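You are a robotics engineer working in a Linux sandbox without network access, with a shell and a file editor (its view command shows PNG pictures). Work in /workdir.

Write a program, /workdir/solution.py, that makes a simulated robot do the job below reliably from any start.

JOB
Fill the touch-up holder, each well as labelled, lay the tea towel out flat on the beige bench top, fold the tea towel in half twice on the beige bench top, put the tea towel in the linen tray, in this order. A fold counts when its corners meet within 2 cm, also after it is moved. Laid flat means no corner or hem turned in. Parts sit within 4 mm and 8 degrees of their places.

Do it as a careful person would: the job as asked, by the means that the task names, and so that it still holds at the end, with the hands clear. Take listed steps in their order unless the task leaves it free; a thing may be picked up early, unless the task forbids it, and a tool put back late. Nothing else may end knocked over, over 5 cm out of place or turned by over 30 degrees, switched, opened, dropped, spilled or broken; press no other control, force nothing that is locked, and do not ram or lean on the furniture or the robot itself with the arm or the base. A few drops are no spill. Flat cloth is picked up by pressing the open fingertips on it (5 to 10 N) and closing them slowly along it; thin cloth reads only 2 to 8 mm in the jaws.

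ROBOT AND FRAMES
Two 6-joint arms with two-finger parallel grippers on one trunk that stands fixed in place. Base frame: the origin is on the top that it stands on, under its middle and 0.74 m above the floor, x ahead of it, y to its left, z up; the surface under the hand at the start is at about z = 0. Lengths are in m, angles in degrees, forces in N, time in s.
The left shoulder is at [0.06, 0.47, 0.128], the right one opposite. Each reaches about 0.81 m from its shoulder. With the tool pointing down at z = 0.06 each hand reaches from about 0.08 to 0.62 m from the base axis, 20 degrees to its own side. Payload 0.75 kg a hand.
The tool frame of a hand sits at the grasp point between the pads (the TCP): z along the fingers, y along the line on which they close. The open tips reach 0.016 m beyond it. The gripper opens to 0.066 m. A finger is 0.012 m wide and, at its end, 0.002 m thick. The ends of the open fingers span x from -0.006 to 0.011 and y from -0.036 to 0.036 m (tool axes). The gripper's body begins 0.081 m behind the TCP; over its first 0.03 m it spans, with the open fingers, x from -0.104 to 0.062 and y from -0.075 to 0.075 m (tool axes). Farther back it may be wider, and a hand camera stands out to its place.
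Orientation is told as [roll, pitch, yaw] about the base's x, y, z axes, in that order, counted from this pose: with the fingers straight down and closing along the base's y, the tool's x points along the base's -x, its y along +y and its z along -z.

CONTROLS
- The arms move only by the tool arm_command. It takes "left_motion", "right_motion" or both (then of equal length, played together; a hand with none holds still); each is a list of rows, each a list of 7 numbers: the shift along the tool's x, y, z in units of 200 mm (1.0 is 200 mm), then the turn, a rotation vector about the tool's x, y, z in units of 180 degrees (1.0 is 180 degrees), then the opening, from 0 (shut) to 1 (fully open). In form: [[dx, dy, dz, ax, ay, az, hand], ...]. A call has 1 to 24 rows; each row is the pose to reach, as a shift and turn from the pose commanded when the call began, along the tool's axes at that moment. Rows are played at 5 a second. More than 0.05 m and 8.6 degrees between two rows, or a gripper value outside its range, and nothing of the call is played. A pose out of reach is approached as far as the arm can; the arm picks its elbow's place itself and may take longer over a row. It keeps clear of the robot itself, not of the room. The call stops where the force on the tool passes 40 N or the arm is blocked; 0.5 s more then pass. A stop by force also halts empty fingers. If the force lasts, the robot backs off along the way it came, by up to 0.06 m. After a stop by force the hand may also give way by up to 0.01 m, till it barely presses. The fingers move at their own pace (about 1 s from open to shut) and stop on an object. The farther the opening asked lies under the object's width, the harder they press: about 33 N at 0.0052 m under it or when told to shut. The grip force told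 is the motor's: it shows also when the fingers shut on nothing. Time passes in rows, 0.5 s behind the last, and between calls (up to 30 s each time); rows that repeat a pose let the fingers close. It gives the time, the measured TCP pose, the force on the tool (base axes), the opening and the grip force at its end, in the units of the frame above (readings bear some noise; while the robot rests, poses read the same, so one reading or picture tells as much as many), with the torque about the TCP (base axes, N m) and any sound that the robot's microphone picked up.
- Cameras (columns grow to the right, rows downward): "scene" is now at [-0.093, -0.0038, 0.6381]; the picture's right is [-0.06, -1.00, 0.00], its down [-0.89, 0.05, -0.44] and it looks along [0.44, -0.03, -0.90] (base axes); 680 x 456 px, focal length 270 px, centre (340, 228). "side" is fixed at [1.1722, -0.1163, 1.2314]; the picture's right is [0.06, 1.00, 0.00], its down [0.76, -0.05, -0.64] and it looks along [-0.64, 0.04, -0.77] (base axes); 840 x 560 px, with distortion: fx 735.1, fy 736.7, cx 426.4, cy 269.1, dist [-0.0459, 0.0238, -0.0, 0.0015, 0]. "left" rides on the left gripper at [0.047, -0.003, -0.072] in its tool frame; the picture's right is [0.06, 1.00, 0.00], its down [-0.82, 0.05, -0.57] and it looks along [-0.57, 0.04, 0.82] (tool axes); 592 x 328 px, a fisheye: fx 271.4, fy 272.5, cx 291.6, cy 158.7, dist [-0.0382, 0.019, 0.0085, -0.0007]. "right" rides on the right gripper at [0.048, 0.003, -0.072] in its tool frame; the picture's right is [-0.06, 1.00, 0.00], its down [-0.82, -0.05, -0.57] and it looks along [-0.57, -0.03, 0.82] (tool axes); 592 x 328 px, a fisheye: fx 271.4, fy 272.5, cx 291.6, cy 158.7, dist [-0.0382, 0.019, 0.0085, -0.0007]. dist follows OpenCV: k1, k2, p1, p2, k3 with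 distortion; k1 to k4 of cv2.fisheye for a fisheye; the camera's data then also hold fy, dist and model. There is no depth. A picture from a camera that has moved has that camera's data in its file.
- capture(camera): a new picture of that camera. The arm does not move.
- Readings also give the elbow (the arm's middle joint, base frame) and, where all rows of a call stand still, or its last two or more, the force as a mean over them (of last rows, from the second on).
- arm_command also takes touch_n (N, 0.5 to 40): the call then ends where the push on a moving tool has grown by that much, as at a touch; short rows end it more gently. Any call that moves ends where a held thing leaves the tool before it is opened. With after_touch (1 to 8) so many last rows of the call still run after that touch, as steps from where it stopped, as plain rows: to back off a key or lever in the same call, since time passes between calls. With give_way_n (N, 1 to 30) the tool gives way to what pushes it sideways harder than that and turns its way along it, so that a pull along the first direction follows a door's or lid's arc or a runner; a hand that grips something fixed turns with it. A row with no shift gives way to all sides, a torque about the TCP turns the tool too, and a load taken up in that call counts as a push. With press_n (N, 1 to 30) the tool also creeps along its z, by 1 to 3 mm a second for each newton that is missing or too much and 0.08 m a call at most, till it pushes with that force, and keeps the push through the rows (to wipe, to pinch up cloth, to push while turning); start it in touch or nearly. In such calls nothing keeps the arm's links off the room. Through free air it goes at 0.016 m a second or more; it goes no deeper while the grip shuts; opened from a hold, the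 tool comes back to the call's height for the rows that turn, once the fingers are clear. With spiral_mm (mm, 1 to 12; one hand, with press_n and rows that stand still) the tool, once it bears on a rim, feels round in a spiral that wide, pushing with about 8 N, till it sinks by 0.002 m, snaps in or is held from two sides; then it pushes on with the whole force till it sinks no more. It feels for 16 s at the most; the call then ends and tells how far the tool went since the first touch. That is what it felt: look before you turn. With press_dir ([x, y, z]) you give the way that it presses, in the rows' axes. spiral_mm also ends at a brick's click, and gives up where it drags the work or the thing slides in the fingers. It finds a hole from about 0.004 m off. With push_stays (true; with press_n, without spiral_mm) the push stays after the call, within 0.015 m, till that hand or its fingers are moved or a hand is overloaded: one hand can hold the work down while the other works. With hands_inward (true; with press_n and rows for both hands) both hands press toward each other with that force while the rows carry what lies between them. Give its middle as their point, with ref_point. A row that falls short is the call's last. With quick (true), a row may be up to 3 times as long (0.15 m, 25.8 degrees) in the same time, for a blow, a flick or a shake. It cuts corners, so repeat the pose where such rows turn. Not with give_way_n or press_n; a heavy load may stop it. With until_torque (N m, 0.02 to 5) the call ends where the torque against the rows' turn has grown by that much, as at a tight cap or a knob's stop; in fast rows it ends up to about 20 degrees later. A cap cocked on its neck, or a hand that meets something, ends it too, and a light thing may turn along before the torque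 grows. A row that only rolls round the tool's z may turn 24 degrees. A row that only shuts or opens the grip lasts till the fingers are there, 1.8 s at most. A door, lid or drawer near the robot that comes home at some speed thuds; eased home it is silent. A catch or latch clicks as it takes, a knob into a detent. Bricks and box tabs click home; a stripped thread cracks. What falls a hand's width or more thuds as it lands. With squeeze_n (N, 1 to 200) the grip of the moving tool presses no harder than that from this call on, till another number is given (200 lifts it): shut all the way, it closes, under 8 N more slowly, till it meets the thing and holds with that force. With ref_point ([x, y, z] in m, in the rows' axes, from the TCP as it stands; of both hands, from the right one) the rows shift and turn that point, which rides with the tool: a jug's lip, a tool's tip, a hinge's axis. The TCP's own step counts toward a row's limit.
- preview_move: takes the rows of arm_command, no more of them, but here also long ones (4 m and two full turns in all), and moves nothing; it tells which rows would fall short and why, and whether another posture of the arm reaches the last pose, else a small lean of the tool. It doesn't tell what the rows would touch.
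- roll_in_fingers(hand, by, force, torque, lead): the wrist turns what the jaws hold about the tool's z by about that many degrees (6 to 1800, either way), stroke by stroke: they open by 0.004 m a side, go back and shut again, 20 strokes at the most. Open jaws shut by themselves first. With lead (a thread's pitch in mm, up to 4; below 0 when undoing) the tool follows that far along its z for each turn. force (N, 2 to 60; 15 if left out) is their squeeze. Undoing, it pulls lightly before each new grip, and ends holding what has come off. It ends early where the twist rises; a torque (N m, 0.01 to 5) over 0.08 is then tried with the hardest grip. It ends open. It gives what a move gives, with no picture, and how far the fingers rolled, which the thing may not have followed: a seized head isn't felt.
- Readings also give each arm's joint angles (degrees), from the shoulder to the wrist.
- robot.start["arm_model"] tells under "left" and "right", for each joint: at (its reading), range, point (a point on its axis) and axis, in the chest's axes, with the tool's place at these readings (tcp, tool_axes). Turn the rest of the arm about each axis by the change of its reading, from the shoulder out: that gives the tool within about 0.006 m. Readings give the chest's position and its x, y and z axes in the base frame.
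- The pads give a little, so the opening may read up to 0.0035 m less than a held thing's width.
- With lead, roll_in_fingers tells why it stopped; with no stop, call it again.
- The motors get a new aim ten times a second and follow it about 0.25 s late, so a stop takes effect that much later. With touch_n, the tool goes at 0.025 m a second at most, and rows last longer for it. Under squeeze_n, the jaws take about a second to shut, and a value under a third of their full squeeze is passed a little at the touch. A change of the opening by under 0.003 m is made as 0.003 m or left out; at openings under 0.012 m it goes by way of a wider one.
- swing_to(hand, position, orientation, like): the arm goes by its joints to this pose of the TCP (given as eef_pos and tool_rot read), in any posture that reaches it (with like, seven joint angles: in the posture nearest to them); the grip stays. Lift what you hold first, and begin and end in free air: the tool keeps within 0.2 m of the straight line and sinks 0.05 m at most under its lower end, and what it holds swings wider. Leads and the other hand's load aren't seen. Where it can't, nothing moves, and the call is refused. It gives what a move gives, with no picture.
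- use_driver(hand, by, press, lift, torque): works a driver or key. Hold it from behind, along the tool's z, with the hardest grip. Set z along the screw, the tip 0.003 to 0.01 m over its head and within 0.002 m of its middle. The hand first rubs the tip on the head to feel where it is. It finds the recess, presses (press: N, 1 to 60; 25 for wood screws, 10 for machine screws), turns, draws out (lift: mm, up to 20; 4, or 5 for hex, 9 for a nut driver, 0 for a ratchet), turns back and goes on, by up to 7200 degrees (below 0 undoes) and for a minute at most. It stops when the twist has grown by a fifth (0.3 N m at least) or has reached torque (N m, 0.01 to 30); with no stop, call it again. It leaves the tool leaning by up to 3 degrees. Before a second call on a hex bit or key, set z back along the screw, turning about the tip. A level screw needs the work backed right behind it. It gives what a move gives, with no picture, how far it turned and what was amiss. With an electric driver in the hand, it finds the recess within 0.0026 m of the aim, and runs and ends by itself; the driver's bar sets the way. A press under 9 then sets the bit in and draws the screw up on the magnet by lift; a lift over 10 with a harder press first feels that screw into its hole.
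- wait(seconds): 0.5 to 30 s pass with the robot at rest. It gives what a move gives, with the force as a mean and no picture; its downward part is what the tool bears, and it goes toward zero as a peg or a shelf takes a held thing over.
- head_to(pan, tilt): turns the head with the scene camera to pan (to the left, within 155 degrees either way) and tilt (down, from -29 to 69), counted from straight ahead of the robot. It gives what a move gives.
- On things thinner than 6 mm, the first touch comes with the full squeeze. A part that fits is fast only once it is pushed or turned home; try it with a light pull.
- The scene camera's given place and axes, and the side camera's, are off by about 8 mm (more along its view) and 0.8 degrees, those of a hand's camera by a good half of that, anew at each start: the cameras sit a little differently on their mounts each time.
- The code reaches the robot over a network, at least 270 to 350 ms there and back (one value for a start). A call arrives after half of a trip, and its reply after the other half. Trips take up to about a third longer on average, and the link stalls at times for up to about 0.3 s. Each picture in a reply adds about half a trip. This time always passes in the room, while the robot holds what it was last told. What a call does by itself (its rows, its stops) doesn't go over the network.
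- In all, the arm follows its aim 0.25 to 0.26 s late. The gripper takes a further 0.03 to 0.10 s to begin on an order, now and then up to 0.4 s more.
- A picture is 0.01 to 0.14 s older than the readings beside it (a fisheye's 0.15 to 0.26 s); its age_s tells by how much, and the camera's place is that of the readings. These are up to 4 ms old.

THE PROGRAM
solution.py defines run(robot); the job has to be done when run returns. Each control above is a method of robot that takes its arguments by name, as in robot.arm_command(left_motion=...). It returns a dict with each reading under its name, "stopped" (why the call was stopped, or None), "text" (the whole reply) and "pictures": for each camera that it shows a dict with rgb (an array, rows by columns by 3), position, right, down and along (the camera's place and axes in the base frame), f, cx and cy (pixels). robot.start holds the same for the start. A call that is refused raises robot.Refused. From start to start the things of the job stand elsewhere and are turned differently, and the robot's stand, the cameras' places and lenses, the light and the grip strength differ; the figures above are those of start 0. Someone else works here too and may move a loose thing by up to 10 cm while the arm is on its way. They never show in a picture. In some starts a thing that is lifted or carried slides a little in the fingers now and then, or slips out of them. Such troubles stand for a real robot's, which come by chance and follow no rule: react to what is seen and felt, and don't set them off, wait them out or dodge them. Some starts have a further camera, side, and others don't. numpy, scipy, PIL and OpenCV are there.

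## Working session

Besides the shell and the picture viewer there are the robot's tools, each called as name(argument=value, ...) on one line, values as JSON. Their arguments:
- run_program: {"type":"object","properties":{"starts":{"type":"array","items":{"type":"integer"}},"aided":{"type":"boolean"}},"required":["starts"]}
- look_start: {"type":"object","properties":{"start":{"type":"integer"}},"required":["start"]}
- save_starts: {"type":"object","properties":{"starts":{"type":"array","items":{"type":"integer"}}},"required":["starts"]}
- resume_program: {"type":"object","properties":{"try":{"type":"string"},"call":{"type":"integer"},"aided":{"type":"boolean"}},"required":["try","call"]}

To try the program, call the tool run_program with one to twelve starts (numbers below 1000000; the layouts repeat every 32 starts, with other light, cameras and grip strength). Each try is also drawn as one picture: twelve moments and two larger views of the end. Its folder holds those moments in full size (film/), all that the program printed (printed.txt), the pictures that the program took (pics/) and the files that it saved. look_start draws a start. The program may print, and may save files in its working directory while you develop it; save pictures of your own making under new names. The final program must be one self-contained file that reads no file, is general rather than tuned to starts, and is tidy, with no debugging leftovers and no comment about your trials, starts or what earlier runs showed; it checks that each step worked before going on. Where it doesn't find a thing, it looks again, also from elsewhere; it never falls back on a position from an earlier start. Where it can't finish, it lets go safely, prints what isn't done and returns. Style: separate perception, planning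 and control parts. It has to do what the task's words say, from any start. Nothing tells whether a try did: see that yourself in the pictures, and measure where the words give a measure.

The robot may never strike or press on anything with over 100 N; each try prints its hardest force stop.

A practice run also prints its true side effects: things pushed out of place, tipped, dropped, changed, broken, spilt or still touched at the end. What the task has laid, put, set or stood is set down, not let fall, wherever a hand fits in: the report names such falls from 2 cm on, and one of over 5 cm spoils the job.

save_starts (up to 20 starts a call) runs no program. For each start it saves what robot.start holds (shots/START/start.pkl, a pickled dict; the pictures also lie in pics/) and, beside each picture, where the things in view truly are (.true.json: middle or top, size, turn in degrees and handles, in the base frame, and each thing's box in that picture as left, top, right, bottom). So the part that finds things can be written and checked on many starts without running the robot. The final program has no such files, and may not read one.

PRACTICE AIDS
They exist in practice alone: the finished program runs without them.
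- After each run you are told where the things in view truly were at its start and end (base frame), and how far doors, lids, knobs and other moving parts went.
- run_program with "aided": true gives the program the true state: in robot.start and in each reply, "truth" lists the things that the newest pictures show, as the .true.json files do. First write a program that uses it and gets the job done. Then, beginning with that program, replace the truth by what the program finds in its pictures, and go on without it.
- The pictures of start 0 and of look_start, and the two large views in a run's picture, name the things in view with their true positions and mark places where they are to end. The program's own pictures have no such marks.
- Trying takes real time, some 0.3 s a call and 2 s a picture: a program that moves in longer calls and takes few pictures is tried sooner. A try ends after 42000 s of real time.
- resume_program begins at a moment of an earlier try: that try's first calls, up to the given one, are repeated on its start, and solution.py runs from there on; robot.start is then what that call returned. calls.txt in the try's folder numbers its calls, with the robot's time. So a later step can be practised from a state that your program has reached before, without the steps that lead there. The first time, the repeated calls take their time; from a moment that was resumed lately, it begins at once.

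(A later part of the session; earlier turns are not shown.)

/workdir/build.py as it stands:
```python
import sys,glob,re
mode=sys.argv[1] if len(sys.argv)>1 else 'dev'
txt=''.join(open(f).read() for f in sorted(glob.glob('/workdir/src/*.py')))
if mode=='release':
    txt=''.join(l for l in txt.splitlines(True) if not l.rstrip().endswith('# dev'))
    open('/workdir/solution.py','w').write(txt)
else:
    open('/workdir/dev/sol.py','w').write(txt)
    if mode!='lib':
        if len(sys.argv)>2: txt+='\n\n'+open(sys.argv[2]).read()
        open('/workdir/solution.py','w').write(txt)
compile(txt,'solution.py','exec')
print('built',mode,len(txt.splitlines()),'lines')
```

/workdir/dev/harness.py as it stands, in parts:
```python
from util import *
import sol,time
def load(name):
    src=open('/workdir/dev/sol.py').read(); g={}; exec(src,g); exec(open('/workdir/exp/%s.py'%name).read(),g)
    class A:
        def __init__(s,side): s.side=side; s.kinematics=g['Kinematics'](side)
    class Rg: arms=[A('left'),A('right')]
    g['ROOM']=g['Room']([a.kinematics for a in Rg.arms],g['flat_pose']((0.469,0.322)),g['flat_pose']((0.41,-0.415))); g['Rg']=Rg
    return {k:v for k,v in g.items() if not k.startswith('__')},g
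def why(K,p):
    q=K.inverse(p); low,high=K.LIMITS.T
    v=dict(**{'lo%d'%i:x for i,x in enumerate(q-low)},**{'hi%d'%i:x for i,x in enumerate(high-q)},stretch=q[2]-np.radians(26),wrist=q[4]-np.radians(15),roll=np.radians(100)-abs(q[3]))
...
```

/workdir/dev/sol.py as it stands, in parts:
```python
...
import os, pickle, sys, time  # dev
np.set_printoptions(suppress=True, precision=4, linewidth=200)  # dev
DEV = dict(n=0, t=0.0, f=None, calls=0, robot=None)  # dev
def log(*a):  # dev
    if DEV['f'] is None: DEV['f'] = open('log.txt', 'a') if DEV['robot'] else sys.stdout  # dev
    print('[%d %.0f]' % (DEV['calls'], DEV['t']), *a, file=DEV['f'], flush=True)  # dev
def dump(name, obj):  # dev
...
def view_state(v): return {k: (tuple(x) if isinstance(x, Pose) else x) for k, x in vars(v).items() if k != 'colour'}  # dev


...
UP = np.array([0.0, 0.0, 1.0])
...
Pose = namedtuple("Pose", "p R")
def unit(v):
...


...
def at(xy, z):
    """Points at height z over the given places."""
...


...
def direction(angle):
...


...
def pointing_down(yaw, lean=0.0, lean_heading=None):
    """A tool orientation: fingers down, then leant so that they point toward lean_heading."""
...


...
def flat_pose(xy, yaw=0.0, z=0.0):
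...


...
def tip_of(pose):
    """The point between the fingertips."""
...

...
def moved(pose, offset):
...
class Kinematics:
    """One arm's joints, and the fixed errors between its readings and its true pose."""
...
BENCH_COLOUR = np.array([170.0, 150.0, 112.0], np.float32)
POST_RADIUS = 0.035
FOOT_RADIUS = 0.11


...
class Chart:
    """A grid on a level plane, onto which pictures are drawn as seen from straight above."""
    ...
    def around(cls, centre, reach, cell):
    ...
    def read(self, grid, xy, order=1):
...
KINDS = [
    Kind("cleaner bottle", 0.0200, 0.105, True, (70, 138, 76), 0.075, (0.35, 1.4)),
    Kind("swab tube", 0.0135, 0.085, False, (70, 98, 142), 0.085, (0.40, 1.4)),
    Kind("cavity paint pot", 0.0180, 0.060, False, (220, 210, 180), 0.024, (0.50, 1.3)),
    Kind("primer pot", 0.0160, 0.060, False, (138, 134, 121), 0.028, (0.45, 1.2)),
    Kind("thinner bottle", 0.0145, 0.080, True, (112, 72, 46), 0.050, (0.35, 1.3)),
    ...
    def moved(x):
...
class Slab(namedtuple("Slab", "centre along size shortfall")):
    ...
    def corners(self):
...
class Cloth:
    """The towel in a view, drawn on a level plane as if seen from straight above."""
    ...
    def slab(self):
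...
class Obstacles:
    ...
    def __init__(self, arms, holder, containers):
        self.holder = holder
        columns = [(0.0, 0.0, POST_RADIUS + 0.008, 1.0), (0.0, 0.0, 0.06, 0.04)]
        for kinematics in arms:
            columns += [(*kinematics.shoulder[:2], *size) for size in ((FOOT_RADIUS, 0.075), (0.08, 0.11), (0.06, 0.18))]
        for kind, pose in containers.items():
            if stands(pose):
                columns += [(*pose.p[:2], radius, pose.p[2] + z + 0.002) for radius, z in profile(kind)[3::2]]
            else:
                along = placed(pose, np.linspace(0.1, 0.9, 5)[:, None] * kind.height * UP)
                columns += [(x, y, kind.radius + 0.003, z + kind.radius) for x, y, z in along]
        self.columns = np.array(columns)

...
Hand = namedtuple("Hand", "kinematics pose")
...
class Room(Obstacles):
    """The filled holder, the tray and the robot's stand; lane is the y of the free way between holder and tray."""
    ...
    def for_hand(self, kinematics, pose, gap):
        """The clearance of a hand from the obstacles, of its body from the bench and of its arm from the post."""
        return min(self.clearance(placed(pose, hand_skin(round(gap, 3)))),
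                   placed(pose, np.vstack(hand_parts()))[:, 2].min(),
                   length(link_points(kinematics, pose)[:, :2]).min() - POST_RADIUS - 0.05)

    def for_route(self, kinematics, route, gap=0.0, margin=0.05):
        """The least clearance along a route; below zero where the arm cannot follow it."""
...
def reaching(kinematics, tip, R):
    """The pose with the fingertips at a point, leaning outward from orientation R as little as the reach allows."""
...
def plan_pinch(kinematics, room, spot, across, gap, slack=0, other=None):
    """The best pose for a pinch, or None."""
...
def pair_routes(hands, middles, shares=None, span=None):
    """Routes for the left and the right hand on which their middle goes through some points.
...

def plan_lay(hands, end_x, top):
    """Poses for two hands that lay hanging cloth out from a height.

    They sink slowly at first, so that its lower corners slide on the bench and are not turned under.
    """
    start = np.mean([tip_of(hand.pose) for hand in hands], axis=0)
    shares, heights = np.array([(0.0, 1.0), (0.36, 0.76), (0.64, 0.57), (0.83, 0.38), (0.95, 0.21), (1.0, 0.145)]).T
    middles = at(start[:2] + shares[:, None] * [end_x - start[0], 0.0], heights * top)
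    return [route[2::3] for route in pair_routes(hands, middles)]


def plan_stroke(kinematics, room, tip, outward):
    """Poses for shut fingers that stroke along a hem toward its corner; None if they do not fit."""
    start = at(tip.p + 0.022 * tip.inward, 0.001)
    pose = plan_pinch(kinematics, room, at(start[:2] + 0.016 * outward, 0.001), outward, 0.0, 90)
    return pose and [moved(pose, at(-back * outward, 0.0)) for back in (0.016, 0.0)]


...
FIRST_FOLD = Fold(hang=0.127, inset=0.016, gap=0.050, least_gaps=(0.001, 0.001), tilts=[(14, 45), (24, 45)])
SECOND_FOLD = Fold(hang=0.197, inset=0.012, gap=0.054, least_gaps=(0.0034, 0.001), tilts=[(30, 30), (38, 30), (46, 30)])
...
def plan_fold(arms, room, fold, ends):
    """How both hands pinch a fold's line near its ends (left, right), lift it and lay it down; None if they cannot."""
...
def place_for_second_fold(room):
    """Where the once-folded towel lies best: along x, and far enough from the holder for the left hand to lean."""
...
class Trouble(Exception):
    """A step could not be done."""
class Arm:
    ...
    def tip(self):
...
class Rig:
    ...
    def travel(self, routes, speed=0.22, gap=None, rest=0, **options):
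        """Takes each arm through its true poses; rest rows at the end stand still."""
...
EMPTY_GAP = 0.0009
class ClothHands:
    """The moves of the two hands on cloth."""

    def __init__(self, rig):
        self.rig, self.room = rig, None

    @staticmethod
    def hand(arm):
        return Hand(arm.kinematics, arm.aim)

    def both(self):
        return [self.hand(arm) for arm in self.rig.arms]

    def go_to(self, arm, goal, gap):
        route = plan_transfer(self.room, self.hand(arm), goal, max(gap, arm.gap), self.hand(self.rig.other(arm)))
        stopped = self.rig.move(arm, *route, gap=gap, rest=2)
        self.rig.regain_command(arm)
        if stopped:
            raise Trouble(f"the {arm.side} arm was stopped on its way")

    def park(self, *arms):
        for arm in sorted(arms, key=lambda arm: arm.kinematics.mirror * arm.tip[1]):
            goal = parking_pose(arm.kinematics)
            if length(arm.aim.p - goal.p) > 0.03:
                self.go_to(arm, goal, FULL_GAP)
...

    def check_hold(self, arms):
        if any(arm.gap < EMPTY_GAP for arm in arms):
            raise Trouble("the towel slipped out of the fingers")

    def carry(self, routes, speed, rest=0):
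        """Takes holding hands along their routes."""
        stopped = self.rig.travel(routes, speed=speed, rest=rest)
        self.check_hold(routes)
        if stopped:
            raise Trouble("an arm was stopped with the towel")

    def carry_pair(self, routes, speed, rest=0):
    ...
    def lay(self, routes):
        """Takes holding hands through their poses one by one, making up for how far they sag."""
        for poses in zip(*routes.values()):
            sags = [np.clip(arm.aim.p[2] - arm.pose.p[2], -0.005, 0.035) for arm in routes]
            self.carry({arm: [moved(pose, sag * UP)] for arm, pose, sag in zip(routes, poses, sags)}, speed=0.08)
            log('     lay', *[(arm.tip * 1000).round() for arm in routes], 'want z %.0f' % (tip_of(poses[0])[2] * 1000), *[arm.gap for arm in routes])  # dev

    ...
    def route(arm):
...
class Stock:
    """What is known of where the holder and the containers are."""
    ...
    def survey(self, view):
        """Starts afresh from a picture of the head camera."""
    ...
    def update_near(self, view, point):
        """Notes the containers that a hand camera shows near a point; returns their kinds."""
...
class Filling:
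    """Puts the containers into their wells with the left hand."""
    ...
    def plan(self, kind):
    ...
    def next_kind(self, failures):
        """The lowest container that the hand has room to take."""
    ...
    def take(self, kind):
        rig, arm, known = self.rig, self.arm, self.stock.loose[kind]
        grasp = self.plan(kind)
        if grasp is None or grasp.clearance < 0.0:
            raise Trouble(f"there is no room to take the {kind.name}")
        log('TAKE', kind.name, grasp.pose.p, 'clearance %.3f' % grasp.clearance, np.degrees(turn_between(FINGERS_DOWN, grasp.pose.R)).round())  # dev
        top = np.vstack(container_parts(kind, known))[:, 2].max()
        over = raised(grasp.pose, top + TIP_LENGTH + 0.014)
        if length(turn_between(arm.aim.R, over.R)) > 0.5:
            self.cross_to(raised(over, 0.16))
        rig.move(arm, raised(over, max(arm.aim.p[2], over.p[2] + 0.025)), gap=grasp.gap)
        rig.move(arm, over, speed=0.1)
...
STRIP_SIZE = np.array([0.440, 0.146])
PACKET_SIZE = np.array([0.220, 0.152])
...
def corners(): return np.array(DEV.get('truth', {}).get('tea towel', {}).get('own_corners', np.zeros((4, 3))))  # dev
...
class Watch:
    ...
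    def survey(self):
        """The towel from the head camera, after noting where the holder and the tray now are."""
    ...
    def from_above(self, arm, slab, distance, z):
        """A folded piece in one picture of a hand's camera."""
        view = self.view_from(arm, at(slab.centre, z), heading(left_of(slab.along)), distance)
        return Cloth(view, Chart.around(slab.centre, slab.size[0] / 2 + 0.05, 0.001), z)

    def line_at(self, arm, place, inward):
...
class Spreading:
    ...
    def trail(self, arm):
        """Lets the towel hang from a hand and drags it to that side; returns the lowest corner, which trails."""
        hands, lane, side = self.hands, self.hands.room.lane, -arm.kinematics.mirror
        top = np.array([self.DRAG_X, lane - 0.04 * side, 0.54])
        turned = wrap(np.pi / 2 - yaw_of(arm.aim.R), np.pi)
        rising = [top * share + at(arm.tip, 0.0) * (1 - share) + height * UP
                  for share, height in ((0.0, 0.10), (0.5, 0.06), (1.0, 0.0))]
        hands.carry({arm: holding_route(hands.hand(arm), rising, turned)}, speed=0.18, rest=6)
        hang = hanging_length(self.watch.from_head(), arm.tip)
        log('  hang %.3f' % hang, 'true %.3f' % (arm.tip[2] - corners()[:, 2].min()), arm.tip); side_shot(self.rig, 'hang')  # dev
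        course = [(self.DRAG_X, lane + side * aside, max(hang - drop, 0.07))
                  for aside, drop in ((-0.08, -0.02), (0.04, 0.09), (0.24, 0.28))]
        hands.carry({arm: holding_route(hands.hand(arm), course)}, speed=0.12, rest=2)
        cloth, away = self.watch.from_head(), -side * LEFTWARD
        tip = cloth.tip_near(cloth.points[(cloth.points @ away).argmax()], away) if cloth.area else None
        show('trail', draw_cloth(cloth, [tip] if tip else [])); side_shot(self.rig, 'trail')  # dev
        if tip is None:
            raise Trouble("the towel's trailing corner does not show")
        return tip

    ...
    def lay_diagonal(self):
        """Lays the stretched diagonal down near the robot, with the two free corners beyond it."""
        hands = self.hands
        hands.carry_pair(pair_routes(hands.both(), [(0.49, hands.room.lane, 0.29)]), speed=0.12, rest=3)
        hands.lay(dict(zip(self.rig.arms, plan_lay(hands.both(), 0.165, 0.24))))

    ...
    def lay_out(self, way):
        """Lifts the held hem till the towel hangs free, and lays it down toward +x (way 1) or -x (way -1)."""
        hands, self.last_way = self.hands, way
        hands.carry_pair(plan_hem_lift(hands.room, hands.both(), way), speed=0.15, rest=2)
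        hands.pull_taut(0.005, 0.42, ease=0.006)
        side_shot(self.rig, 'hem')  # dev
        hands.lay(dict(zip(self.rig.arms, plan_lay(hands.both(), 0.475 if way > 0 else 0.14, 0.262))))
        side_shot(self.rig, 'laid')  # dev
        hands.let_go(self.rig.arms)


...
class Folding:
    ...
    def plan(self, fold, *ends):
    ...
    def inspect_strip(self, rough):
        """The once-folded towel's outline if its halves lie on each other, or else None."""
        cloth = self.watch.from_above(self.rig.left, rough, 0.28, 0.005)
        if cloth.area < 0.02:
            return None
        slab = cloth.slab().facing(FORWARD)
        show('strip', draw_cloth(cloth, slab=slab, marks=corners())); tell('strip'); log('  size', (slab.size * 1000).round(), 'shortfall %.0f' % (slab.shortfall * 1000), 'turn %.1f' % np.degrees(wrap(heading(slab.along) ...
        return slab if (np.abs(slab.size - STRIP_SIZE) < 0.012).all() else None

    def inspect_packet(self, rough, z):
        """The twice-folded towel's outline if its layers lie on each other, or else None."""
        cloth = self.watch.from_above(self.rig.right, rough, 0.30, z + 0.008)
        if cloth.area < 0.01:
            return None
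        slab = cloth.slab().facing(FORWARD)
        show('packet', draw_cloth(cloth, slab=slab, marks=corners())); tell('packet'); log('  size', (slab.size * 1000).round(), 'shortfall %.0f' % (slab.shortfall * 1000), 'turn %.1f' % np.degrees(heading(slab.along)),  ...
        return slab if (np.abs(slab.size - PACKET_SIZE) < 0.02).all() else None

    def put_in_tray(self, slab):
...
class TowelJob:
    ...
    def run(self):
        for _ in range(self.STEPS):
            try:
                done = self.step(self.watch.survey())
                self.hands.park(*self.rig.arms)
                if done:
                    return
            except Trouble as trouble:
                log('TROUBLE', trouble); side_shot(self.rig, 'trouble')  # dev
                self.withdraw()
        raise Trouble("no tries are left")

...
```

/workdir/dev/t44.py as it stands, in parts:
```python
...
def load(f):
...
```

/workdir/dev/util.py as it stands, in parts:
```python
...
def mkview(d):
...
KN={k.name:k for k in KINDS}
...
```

```bash
cd /workdir; python3 - <<'E'
def sub(f,a,b):
    s=open(f).read(); assert s.count(a)==1,(f,a,s.count(a)); open(f,'w').write(s.replace(a,b))
sub('src/20_see_base.py',"POST_RADIUS = 0.035\nFOOT_RADIUS = 0.11\n","POST_RADIUS = 0.03\nFOOT_RADIUS = 0.115\n")
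sub('src/30_plan.py',"""        columns = [(0.0, 0.0, POST_RADIUS + 0.008, 1.0), (0.0, 0.0, 0.06, 0.04)]
        for kinematics in arms:
            columns += [(*kinematics.shoulder[:2], *size) for size in ((FOOT_RADIUS, 0.075), (0.08, 0.11), (0.06, 0.18))]
""","""        columns = [(0.0, 0.0, POST_RADIUS, 1.0), (0.0, 0.0, 0.06, 0.06)]
        for kinematics in arms:
            columns += [(*kinematics.shoulder[:2], *size) for size in ((FOOT_RADIUS, 0.09), (0.06, 0.18))]
""")
f='src/31_plan_towel.py'
sub(f,"- POST_RADIUS - 0.05)","- POST_RADIUS - 0.04)")
s=open(f).read(); i=s.index("def plan_lay("); j=s.index("def plan_stroke(")
s=s[:i]+'''def plan_lay(room, hands, end_x, top):
    """Poses for two hands that lay hanging cloth out from a height, stopping short of the right arm's foot.

    They sink slowly at first, so that its lower corners slide on the bench and are not turned under.
    """
    start = np.mean([tip_of(hand.pose) for hand in hands], axis=0)[:2]
    shares, heights = np.array([(0.0, 1.0), (0.36, 0.76), (0.64, 0.57), (0.83, 0.38), (0.95, 0.21), (1.0, 0.145)]).T
    options = []
    for shift in np.arange(5)[:, None] * [0.015, 0.01]:
        middles = at(start + shares[:, None] * (shift + [end_x - start[0], 0.0]), heights * top)
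        routes = [route[2::3] for route in pair_routes(hands, middles)]
        clearance = min(room.for_route(hand.kinematics, route[-3:]) for hand, route in zip(hands, routes))
        options.append((min(clearance, 0.014) - 0.02 * shift[0], routes))
    return max(options, key=lambda option: option[0])[1]


'''+s[j:]
open(f,'w').write(s)
f='src/52_towel.py'
sub(f,"plan_lay(hands.both(), 0.165, 0.24)","plan_lay(hands.room, hands.both(), 0.165, 0.24)")
sub(f,"""        hands.lay(dict(zip(self.rig.arms, plan_lay(hands.both(), 0.475 if way > 0 else 0.14, 0.262))))
""","""        routes = plan_lay(hands.room, hands.both(), 0.475 if way > 0 else 0.14, 0.262)
        hands.lay(dict(zip(self.rig.arms, routes)))
""")
sub(f,"""        hands, lane, side = self.hands, self.hands.room.lane, -arm.kinematics.mirror
""","""        hands, side = self.hands, -arm.kinematics.mirror
        lane = hands.room.lane if arm is self.rig.left else max(hands.room.lane, -0.07)
""")
f='src/41_control_cloth.py'
sub(f,"""            self.carry({arm: [moved(pose, sag * UP)] for arm, pose, sag in zip(routes, poses, sags)}, speed=0.08)
""","""            steps = {arm: [moved(pose, sag * UP)] for arm, pose, sag in zip(routes, poses, sags)}
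            stopped = self.rig.travel(steps, speed=0.08)
            if stopped and max(arm.tip[2] for arm in routes) < 0.065:
                return
            self.check_carried(routes, stopped)
""")
sub(f,'''    def check_hold(self, arms):
        if any(arm.gap < EMPTY_GAP for arm in arms):
            raise Trouble("the towel slipped out of the fingers")

    def carry(self, routes, speed, rest=0):
        """Takes holding hands along their routes."""
        stopped = self.rig.travel(routes, speed=speed, rest=rest)
        self.check_hold(routes)
        if stopped:
            raise Trouble("an arm was stopped with the towel")
''','''    @staticmethod
    def check_carried(arms, stopped):
        if any(arm.gap < EMPTY_GAP for arm in arms):
            raise Trouble("the towel slipped out of the fingers")
        if stopped:
            raise Trouble("an arm was stopped with the towel")

    def carry(self, routes, speed, rest=0):
        """Takes holding hands along their routes."""
        self.check_carried(routes, self.rig.travel(routes, speed=speed, rest=rest))
''')
E
grep -n check_hold src/*.py; python3 build.py lib; cd dev; cat > t52.py <<'E'
from harness import *
import sol
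sol.log=lambda *a:None
KL,KR=Kinematics('left'),Kinematics('right'); Ks=[KL,KR]
for cx,cy in ((0.26,-0.07),(0.26,-0.02),(0.21,-0.02),(0.21,-0.07),(0.21,-0.12),(0.26,-0.12)):
    room=Room(Ks,flat_pose((cx+0.215,cy+0.34)),flat_pose((cx+0.15,cy-0.395))); lane=room.lane
    res=[]
    for x,dy,ang in ((0.25,0,0),(0.24,-0.02,3),(0.24,0.02,-3),(0.28,0.02,0),(0.34,0,0),(0.375,0,0),(0.385,0.02,3),(0.385,-0.02,-3)):
        u=direction(np.pi/2+np.radians(ang)); c=np.array([x,lane+dy])
        res.append(int(plan_fold(Ks,room,FIRST_FOLD,np.array([c+0.2175*u,c-0.2175*u])) is not None))
    pin=[]
    for x,w in ((0.10,-1),(0.13,-1),(0.22,-1),(0.42,1),(0.52,1)):
        for k,s in zip(Ks,(1,-1)):
            inw=unit(np.array([-w,-s])); p=plan_pinch(k,room,at(np.array([x,lane+s*0.2175])+0.035*inw,0.),inw,0.05,30); pin.append(None if p is None else round(np.degrees(np.arccos(-p.R[2,2]))))
    lay=[]
    for x0,x1,half,top,yaws in ((0.125,0.475,.195,.262,(-45,45)),(0.49,0.14,.195,.262,(45,-45)),(0.49,0.165,.24,.24,(0,0)),(0.49,0.165,.24,.24,(90,90))):
        hs=[Hand(k,reaching(k,np.array([x0,lane+s*half,0.3]),pointing_down(np.radians(y)))) for k,s,y in zip(Ks,(1,-1),yaws)]
        rs=plan_lay(room,hs,x1,top)
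        lay.append(([round(room.for_route(k,r)*1000) for k,r in zip(Ks,rs)],(tip_of(rs[1][-1])[:2]*1000).round().tolist()))
    g=place_for_second_fold(room); f2=[]
    for dx,dy,ang in ((0,0,0),(0.01,0.01,5),(-0.01,-0.01,-5),(0.01,0.01,-8)):
        u=direction(np.pi/2+np.radians(ang)); c=g.p[:2]+[dx,dy]
        f2.append(int(plan_fold(Ks,room,SECOND_FOLD,np.array([c+0.073*u,c-0.073*u])) is not None))
    print('RES',cx,cy,res,pin,'\n    ',lay,g.p[:2],f2)
E
python3 t52.py
```

```text
built lib 2965 lines
RES 0.26 -0.07 [1, 1, 1, 1, 1, 1, 1, 1] [0, 5, 0, 0, 0, 0, 0, 0, 0, 0] 
     [([40, 54], [475.0, -283.0]), ([74, 43], [140.0, -283.0]), ([87, 19], [165.0, -328.0]), ([87, 23], [165.0, -328.0])] [ 0.31 -0.03] [1, 1, 1, 1]
RES 0.26 -0.02 [1, 1, 1, 1, 1, 1, 1, 1] [0, 0, 0, 0, 0, 0, 0, 0, 0, 0] 
     [([41, 54], [475.0, -233.0]), ([101, 66], [140.0, -233.0]), ([87, 47], [165.0, -278.0]), ([79, 42], [165.0, -278.0])] [ 0.31 -0.02] [1, 1, 1, 1]
RES 0.21 -0.02 [1, 1, 1, 1, 1, 1, 1, 1] [0, 0, 0, 0, 0, 0, 0, 0, 0, 0] 
     [([59, 54], [475.0, -233.0]), ([101, 60], [140.0, -233.0]), ([74, 29], [165.0, -278.0]), ([79, 32], [165.0, -278.0])] [ 0.31 -0.02] [1, 1, 1, 1]
RES 0.21 -0.07 [1, 1, 1, 1, 1, 1, 1, 1] [0, 5, 0, 0, 0, 0, 0, 0, 0, 0] 
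     [([56, 54], [475.0, -283.0]), ([74, 43], [140.0, -283.0]), ([74, 19], [165.0, -328.0]), ([81, 23], [165.0, -328.0])] [ 0.31 -0.03] [1, 1, 1, 1]
RES 0.21 -0.12 [1, 1, 1, 1, 1, 1, 0, 1] [0, 25, 0, 35, 0, 0, 0, 0, 10, 0] 
     [([25, 54], [475.0, -333.0]), ([68, 19], [155.0, -323.0]), ([47, 21], [195.0, -358.0]), ([61, 18], [195.0, -358.0])] [ 0.31 -0.08] [1, 1, 1, 1]
RES 0.26 -0.12 [1, 1, 1, 1, 1, 1, 1, 1] [0, 25, 0, 35, 0, 0, 0, 0, 10, 0] 
     [([25, 54], [475.0, -333.0]), ([68, 19], [155.0, -323.0]), ([81, 21], [195.0, -358.0]), ([80, 18], [195.0, -358.0])] [ 0.31 -0.08] [1, 1, 1, 1]
```

```bash
cd /workdir/dev; cat > t53.py <<'E'
from util import *
import sol,sys
sol.log=lambda *a:None
KL,KR=Kinematics('left'),Kinematics('right')
for s in range(int(sys.argv[1]),32,2):
    st,th=start(s); h=th['touch-up holder']['centre']
    stock=Stock([KL,KR],flat_pose(h[:2]),np.array([0.6,0.7])); stock.loose={k:flat_pose(th[k.name]['centre'][:2]) for k in KINDS}
    f=Filling.__new__(Filling); f.stock=stock; f.kinematics=KL; out=[]
    while stock.loose:
        k=f.next_kind(dict.fromkeys(KINDS,0)); g=f.plan(k); out.append(None if g is None else round(g.clearance*1000))
        if g is None or g.clearance<0.006: out.append((k.name,stock.loose[k].p[:2].tolist()))
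        del stock.loose[k]; stock.seated.add(k)
    print(s,out,flush=True)
E
time (python3 t53.py 0 > ../tmp/o0.txt & python3 t53.py 1 > ../tmp/o1.txt; wait); sort -n ../tmp/o0.txt ../tmp/o1.txt
```

```text
0 [15, 28, 24, 38, 59, 26, 17, 39, 29]
1 [17, 16, 20, 27, 12, 22, 73, 41, 52]
2 [24, 19, 57, 19, 58, 39, 37, 16, 88]
3 [55, 22, 15, 27, 21, 66, 21, 11, 13]
4 [21, 19, 37, 38, 35, 23, 27, 40, 32]
5 [42, 13, 25, 15, 28, 53, 36, 66, 66]
6 [38, 12, 10, 19, 25, 60, 23, 12, 110]
7 [24, 60, 52, 24, 83, 19, 68, 51, 70]
8 [19, 16, 25, 18, 16, 14, 74, 15, 63]
9 [24, 34, 15, 42, 124, 19, 14, 88, 14]
10 [13, 14, 19, 51, 33, 14, 44, 19, 27]
11 [23, 15, 13, 32, 45, 76, 20, 45, 111]
12 [29, 37, 18, 63, 34, 37, 16, 68, 1, ('polish jar', [0.073, 0.346])]
13 [28, 28, 18, 19, 13, 52, 37, 23, 122]
14 [19, 15, 43, 72, 19, 66, 35, 149, 52]
15 [20, 21, 12, 47, 29, 30, 39, 70, 64]
16 [27, 49, 43, 17, 91, 11, 36, 61, 55]
17 [14, 55, 16, 32, 15, 19, 55, 59, 63]
18 [24, 56, 22, 19, 44, 17, 50, 18, 33]
19 [22, 19, 17, 21, 15, 13, 93, 37, 104]
20 [19, 15, 54, 17, 33, 88, 44, 41, 101]
21 [41, 36, 13, 17, 41, 8, 41, 15, 91]
22 [52, 19, 66, 19, 66, 33, 13, 31, 40]
23 [42, 55, 120, 28, 19, 25, 42, 13, 58]
24 [23, 50, 44, 39, 78, 14, 37, 62, 3, ('brush tube', [0.178, 0.426])]
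25 [13, 13, 29, 48, 15, 23, 37, 22, 109]
26 [17, 28, 33, 20, 46, 21, 92, 83, 66]
27 [48, 33, 27, 41, 24, 23, 10, 25, 89]
28 [41, 13, 39, 27, 66, 24, 17, 12, 29]
29 [32, 19, 16, 13, 36, 23, 61, 63, 73]
30 [14, 29, 24, 13, 54, 11, 65, 116, 38]
31 [67, 17, 18, 22, 26, 20, 47, 60, 77]
real	0m15.395s
user	0m25.606s
sys	0m0.160s
```

```bash
cd /workdir; python3 - <<'E'
def sub(f,a,b):
    s=open(f).read(); assert s.count(a)==1,(f,a,s.count(a)); open(f,'w').write(s.replace(a,b))
sub('src/51_fill.py',"grasp.clearance < 0.0:","grasp.clearance < -0.005:")
f='src/52_towel.py'
sub(f,"""        for _ in range(self.STEPS):
            try:
""","""        for _ in range(self.STEPS):
            if DEV['t'] > DEV.get('cap', 1e9) + 300 * self.folds: raise Trouble('cap')  # dev
            try:
""")
sub(f,"""        return Cloth(view, Chart.around(slab.centre, slab.size[0] / 2 + 0.05, 0.001), z)
""","""        dump('above', dict(view=view_state(view), colour=view.colour.astype(np.float16), z=z, slab=tuple(slab), truth=corners()))  # dev
        return Cloth(view, Chart.around(slab.centre, slab.size[0] / 2 + 0.05, 0.001), z)
""")
sub(f,"""        return slab if (np.abs(slab.size - STRIP_SIZE) < 0.012).all() else None
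""","""        if DEV.get('lenient'): return slab  # dev
        return slab if (np.abs(slab.size - STRIP_SIZE) < 0.012).all() else None
""")
sub(f,"""        return slab if (np.abs(slab.size - PACKET_SIZE) < 0.02).all() else None
""","""        if DEV.get('lenient'): return slab  # dev
        return slab if (np.abs(slab.size - PACKET_SIZE) < 0.02).all() else None
""")
sub('src/40_control.py',"print('[%d %.0f]'","print('[%d %.0f]'") if False else None
s=open('src/00_head.py').read()
s=s.replace("print('[%d %.0f]' % (DEV['calls'], DEV['t']), *a,","print('[%d %.0f]' % (DEV['calls'], DEV['t']), *[x.item() if isinstance(x, np.generic) else x for x in a],")
s=s.replace("np.set_printoptions(suppress=True, precision=4, linewidth=200)","np.set_printoptions(suppress=True, precision=4, linewidth=200, legacy='1.25')")
open('src/00_head.py','w').write(s)
open('exp/cap.py','w').write("DEV.update(cap=1200, lenient=True)\n")
E
python3 build.py dev exp/cap.py; cd dev; python3 - <<'E'
from util import *
import sol
# the crash path, offline
d=pickle.load(open('/workdir/runs/071_start10/d0116_survey.pkl','rb')); v=mkview(d['view'])
st=Stock([Kinematics('left'),Kinematics('right')],Pose(*d['holder']),d['bench']); st.seated={KN[n] for n in ('polish jar','grease pot','sanding paste pot')}; st.astray=set(KINDS)
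t=time.time(); st.survey(v); print(time.time()-t); print(st.update_near(v,np.array([0.1,0.1,0])))
E
```

```text
built dev 2972 lines
[0 0] holder search [0.474 0.276 0.   ] 0.0 0.4845907986164093
[0 0]   holder fit [2.4 0.8 0.1] [-0.14 -0.04 -0.6 ] fits 238 of 270 hold 100.4
[0 0] survey thinner bottle [0.1632 0.2078 0.    ] 0.82 stands
[0 0] survey brush tube [0.2405 0.2475 0.    ] 0.81 stands
[0 0] survey swab tube [0.3653 0.1229 0.    ] 0.71 stands
[0 0] survey primer pot [0.2654 0.0807 0.    ] 0.64 stands
[0 0] survey cleaner bottle [0.3109 0.2316 0.    ] 0.59 stands
[0 0] survey cavity paint pot [0.2721 0.38   0.    ] 0.54 stands
9.006540060043335
[0 0]   near thinner bottle [0.1633 0.2071 0.    ] 0.82 0.95 True stands
{Kind(name='thinner bottle', radius=0.0145, height=0.08, bottle=True, colour=(112, 72, 46), hue_tolerance=0.05, light=(0.35, 1.3))}
```

```bash
cd /workdir && ls && wc -l src/*.py solution.py && cat exp/cap.py && python3 build.py dev exp/cap.py && python3 -c "import ast;ast.parse(open('solution.py').read())" && ls runs | tail -12
```

```text
build.py
dev
exp
pics
runs
shots
solution.py
src
start0
tmp
    33 src/00_head.py
   253 src/10_geometry.py
   228 src/20_see_base.py
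   153 src/21_see_holder.py
   235 src/22_see_containers.py
   209 src/23_see_towel.py
   197 src/30_plan.py
   307 src/31_plan_towel.py
   194 src/40_control.py
   198 src/41_control_cloth.py
    91 src/50_setup.py
   329 src/51_fill.py
   542 src/52_towel.py
  2972 solution.py
  5941 total
DEV.update(cap=1200, lenient=True)
built dev 2972 lines
066_start0
067_start0
068_start0
069_start0
070_start0
071_start10
071_start20
071_start3
071_start6
071_start7
071_start9
072_start6
```

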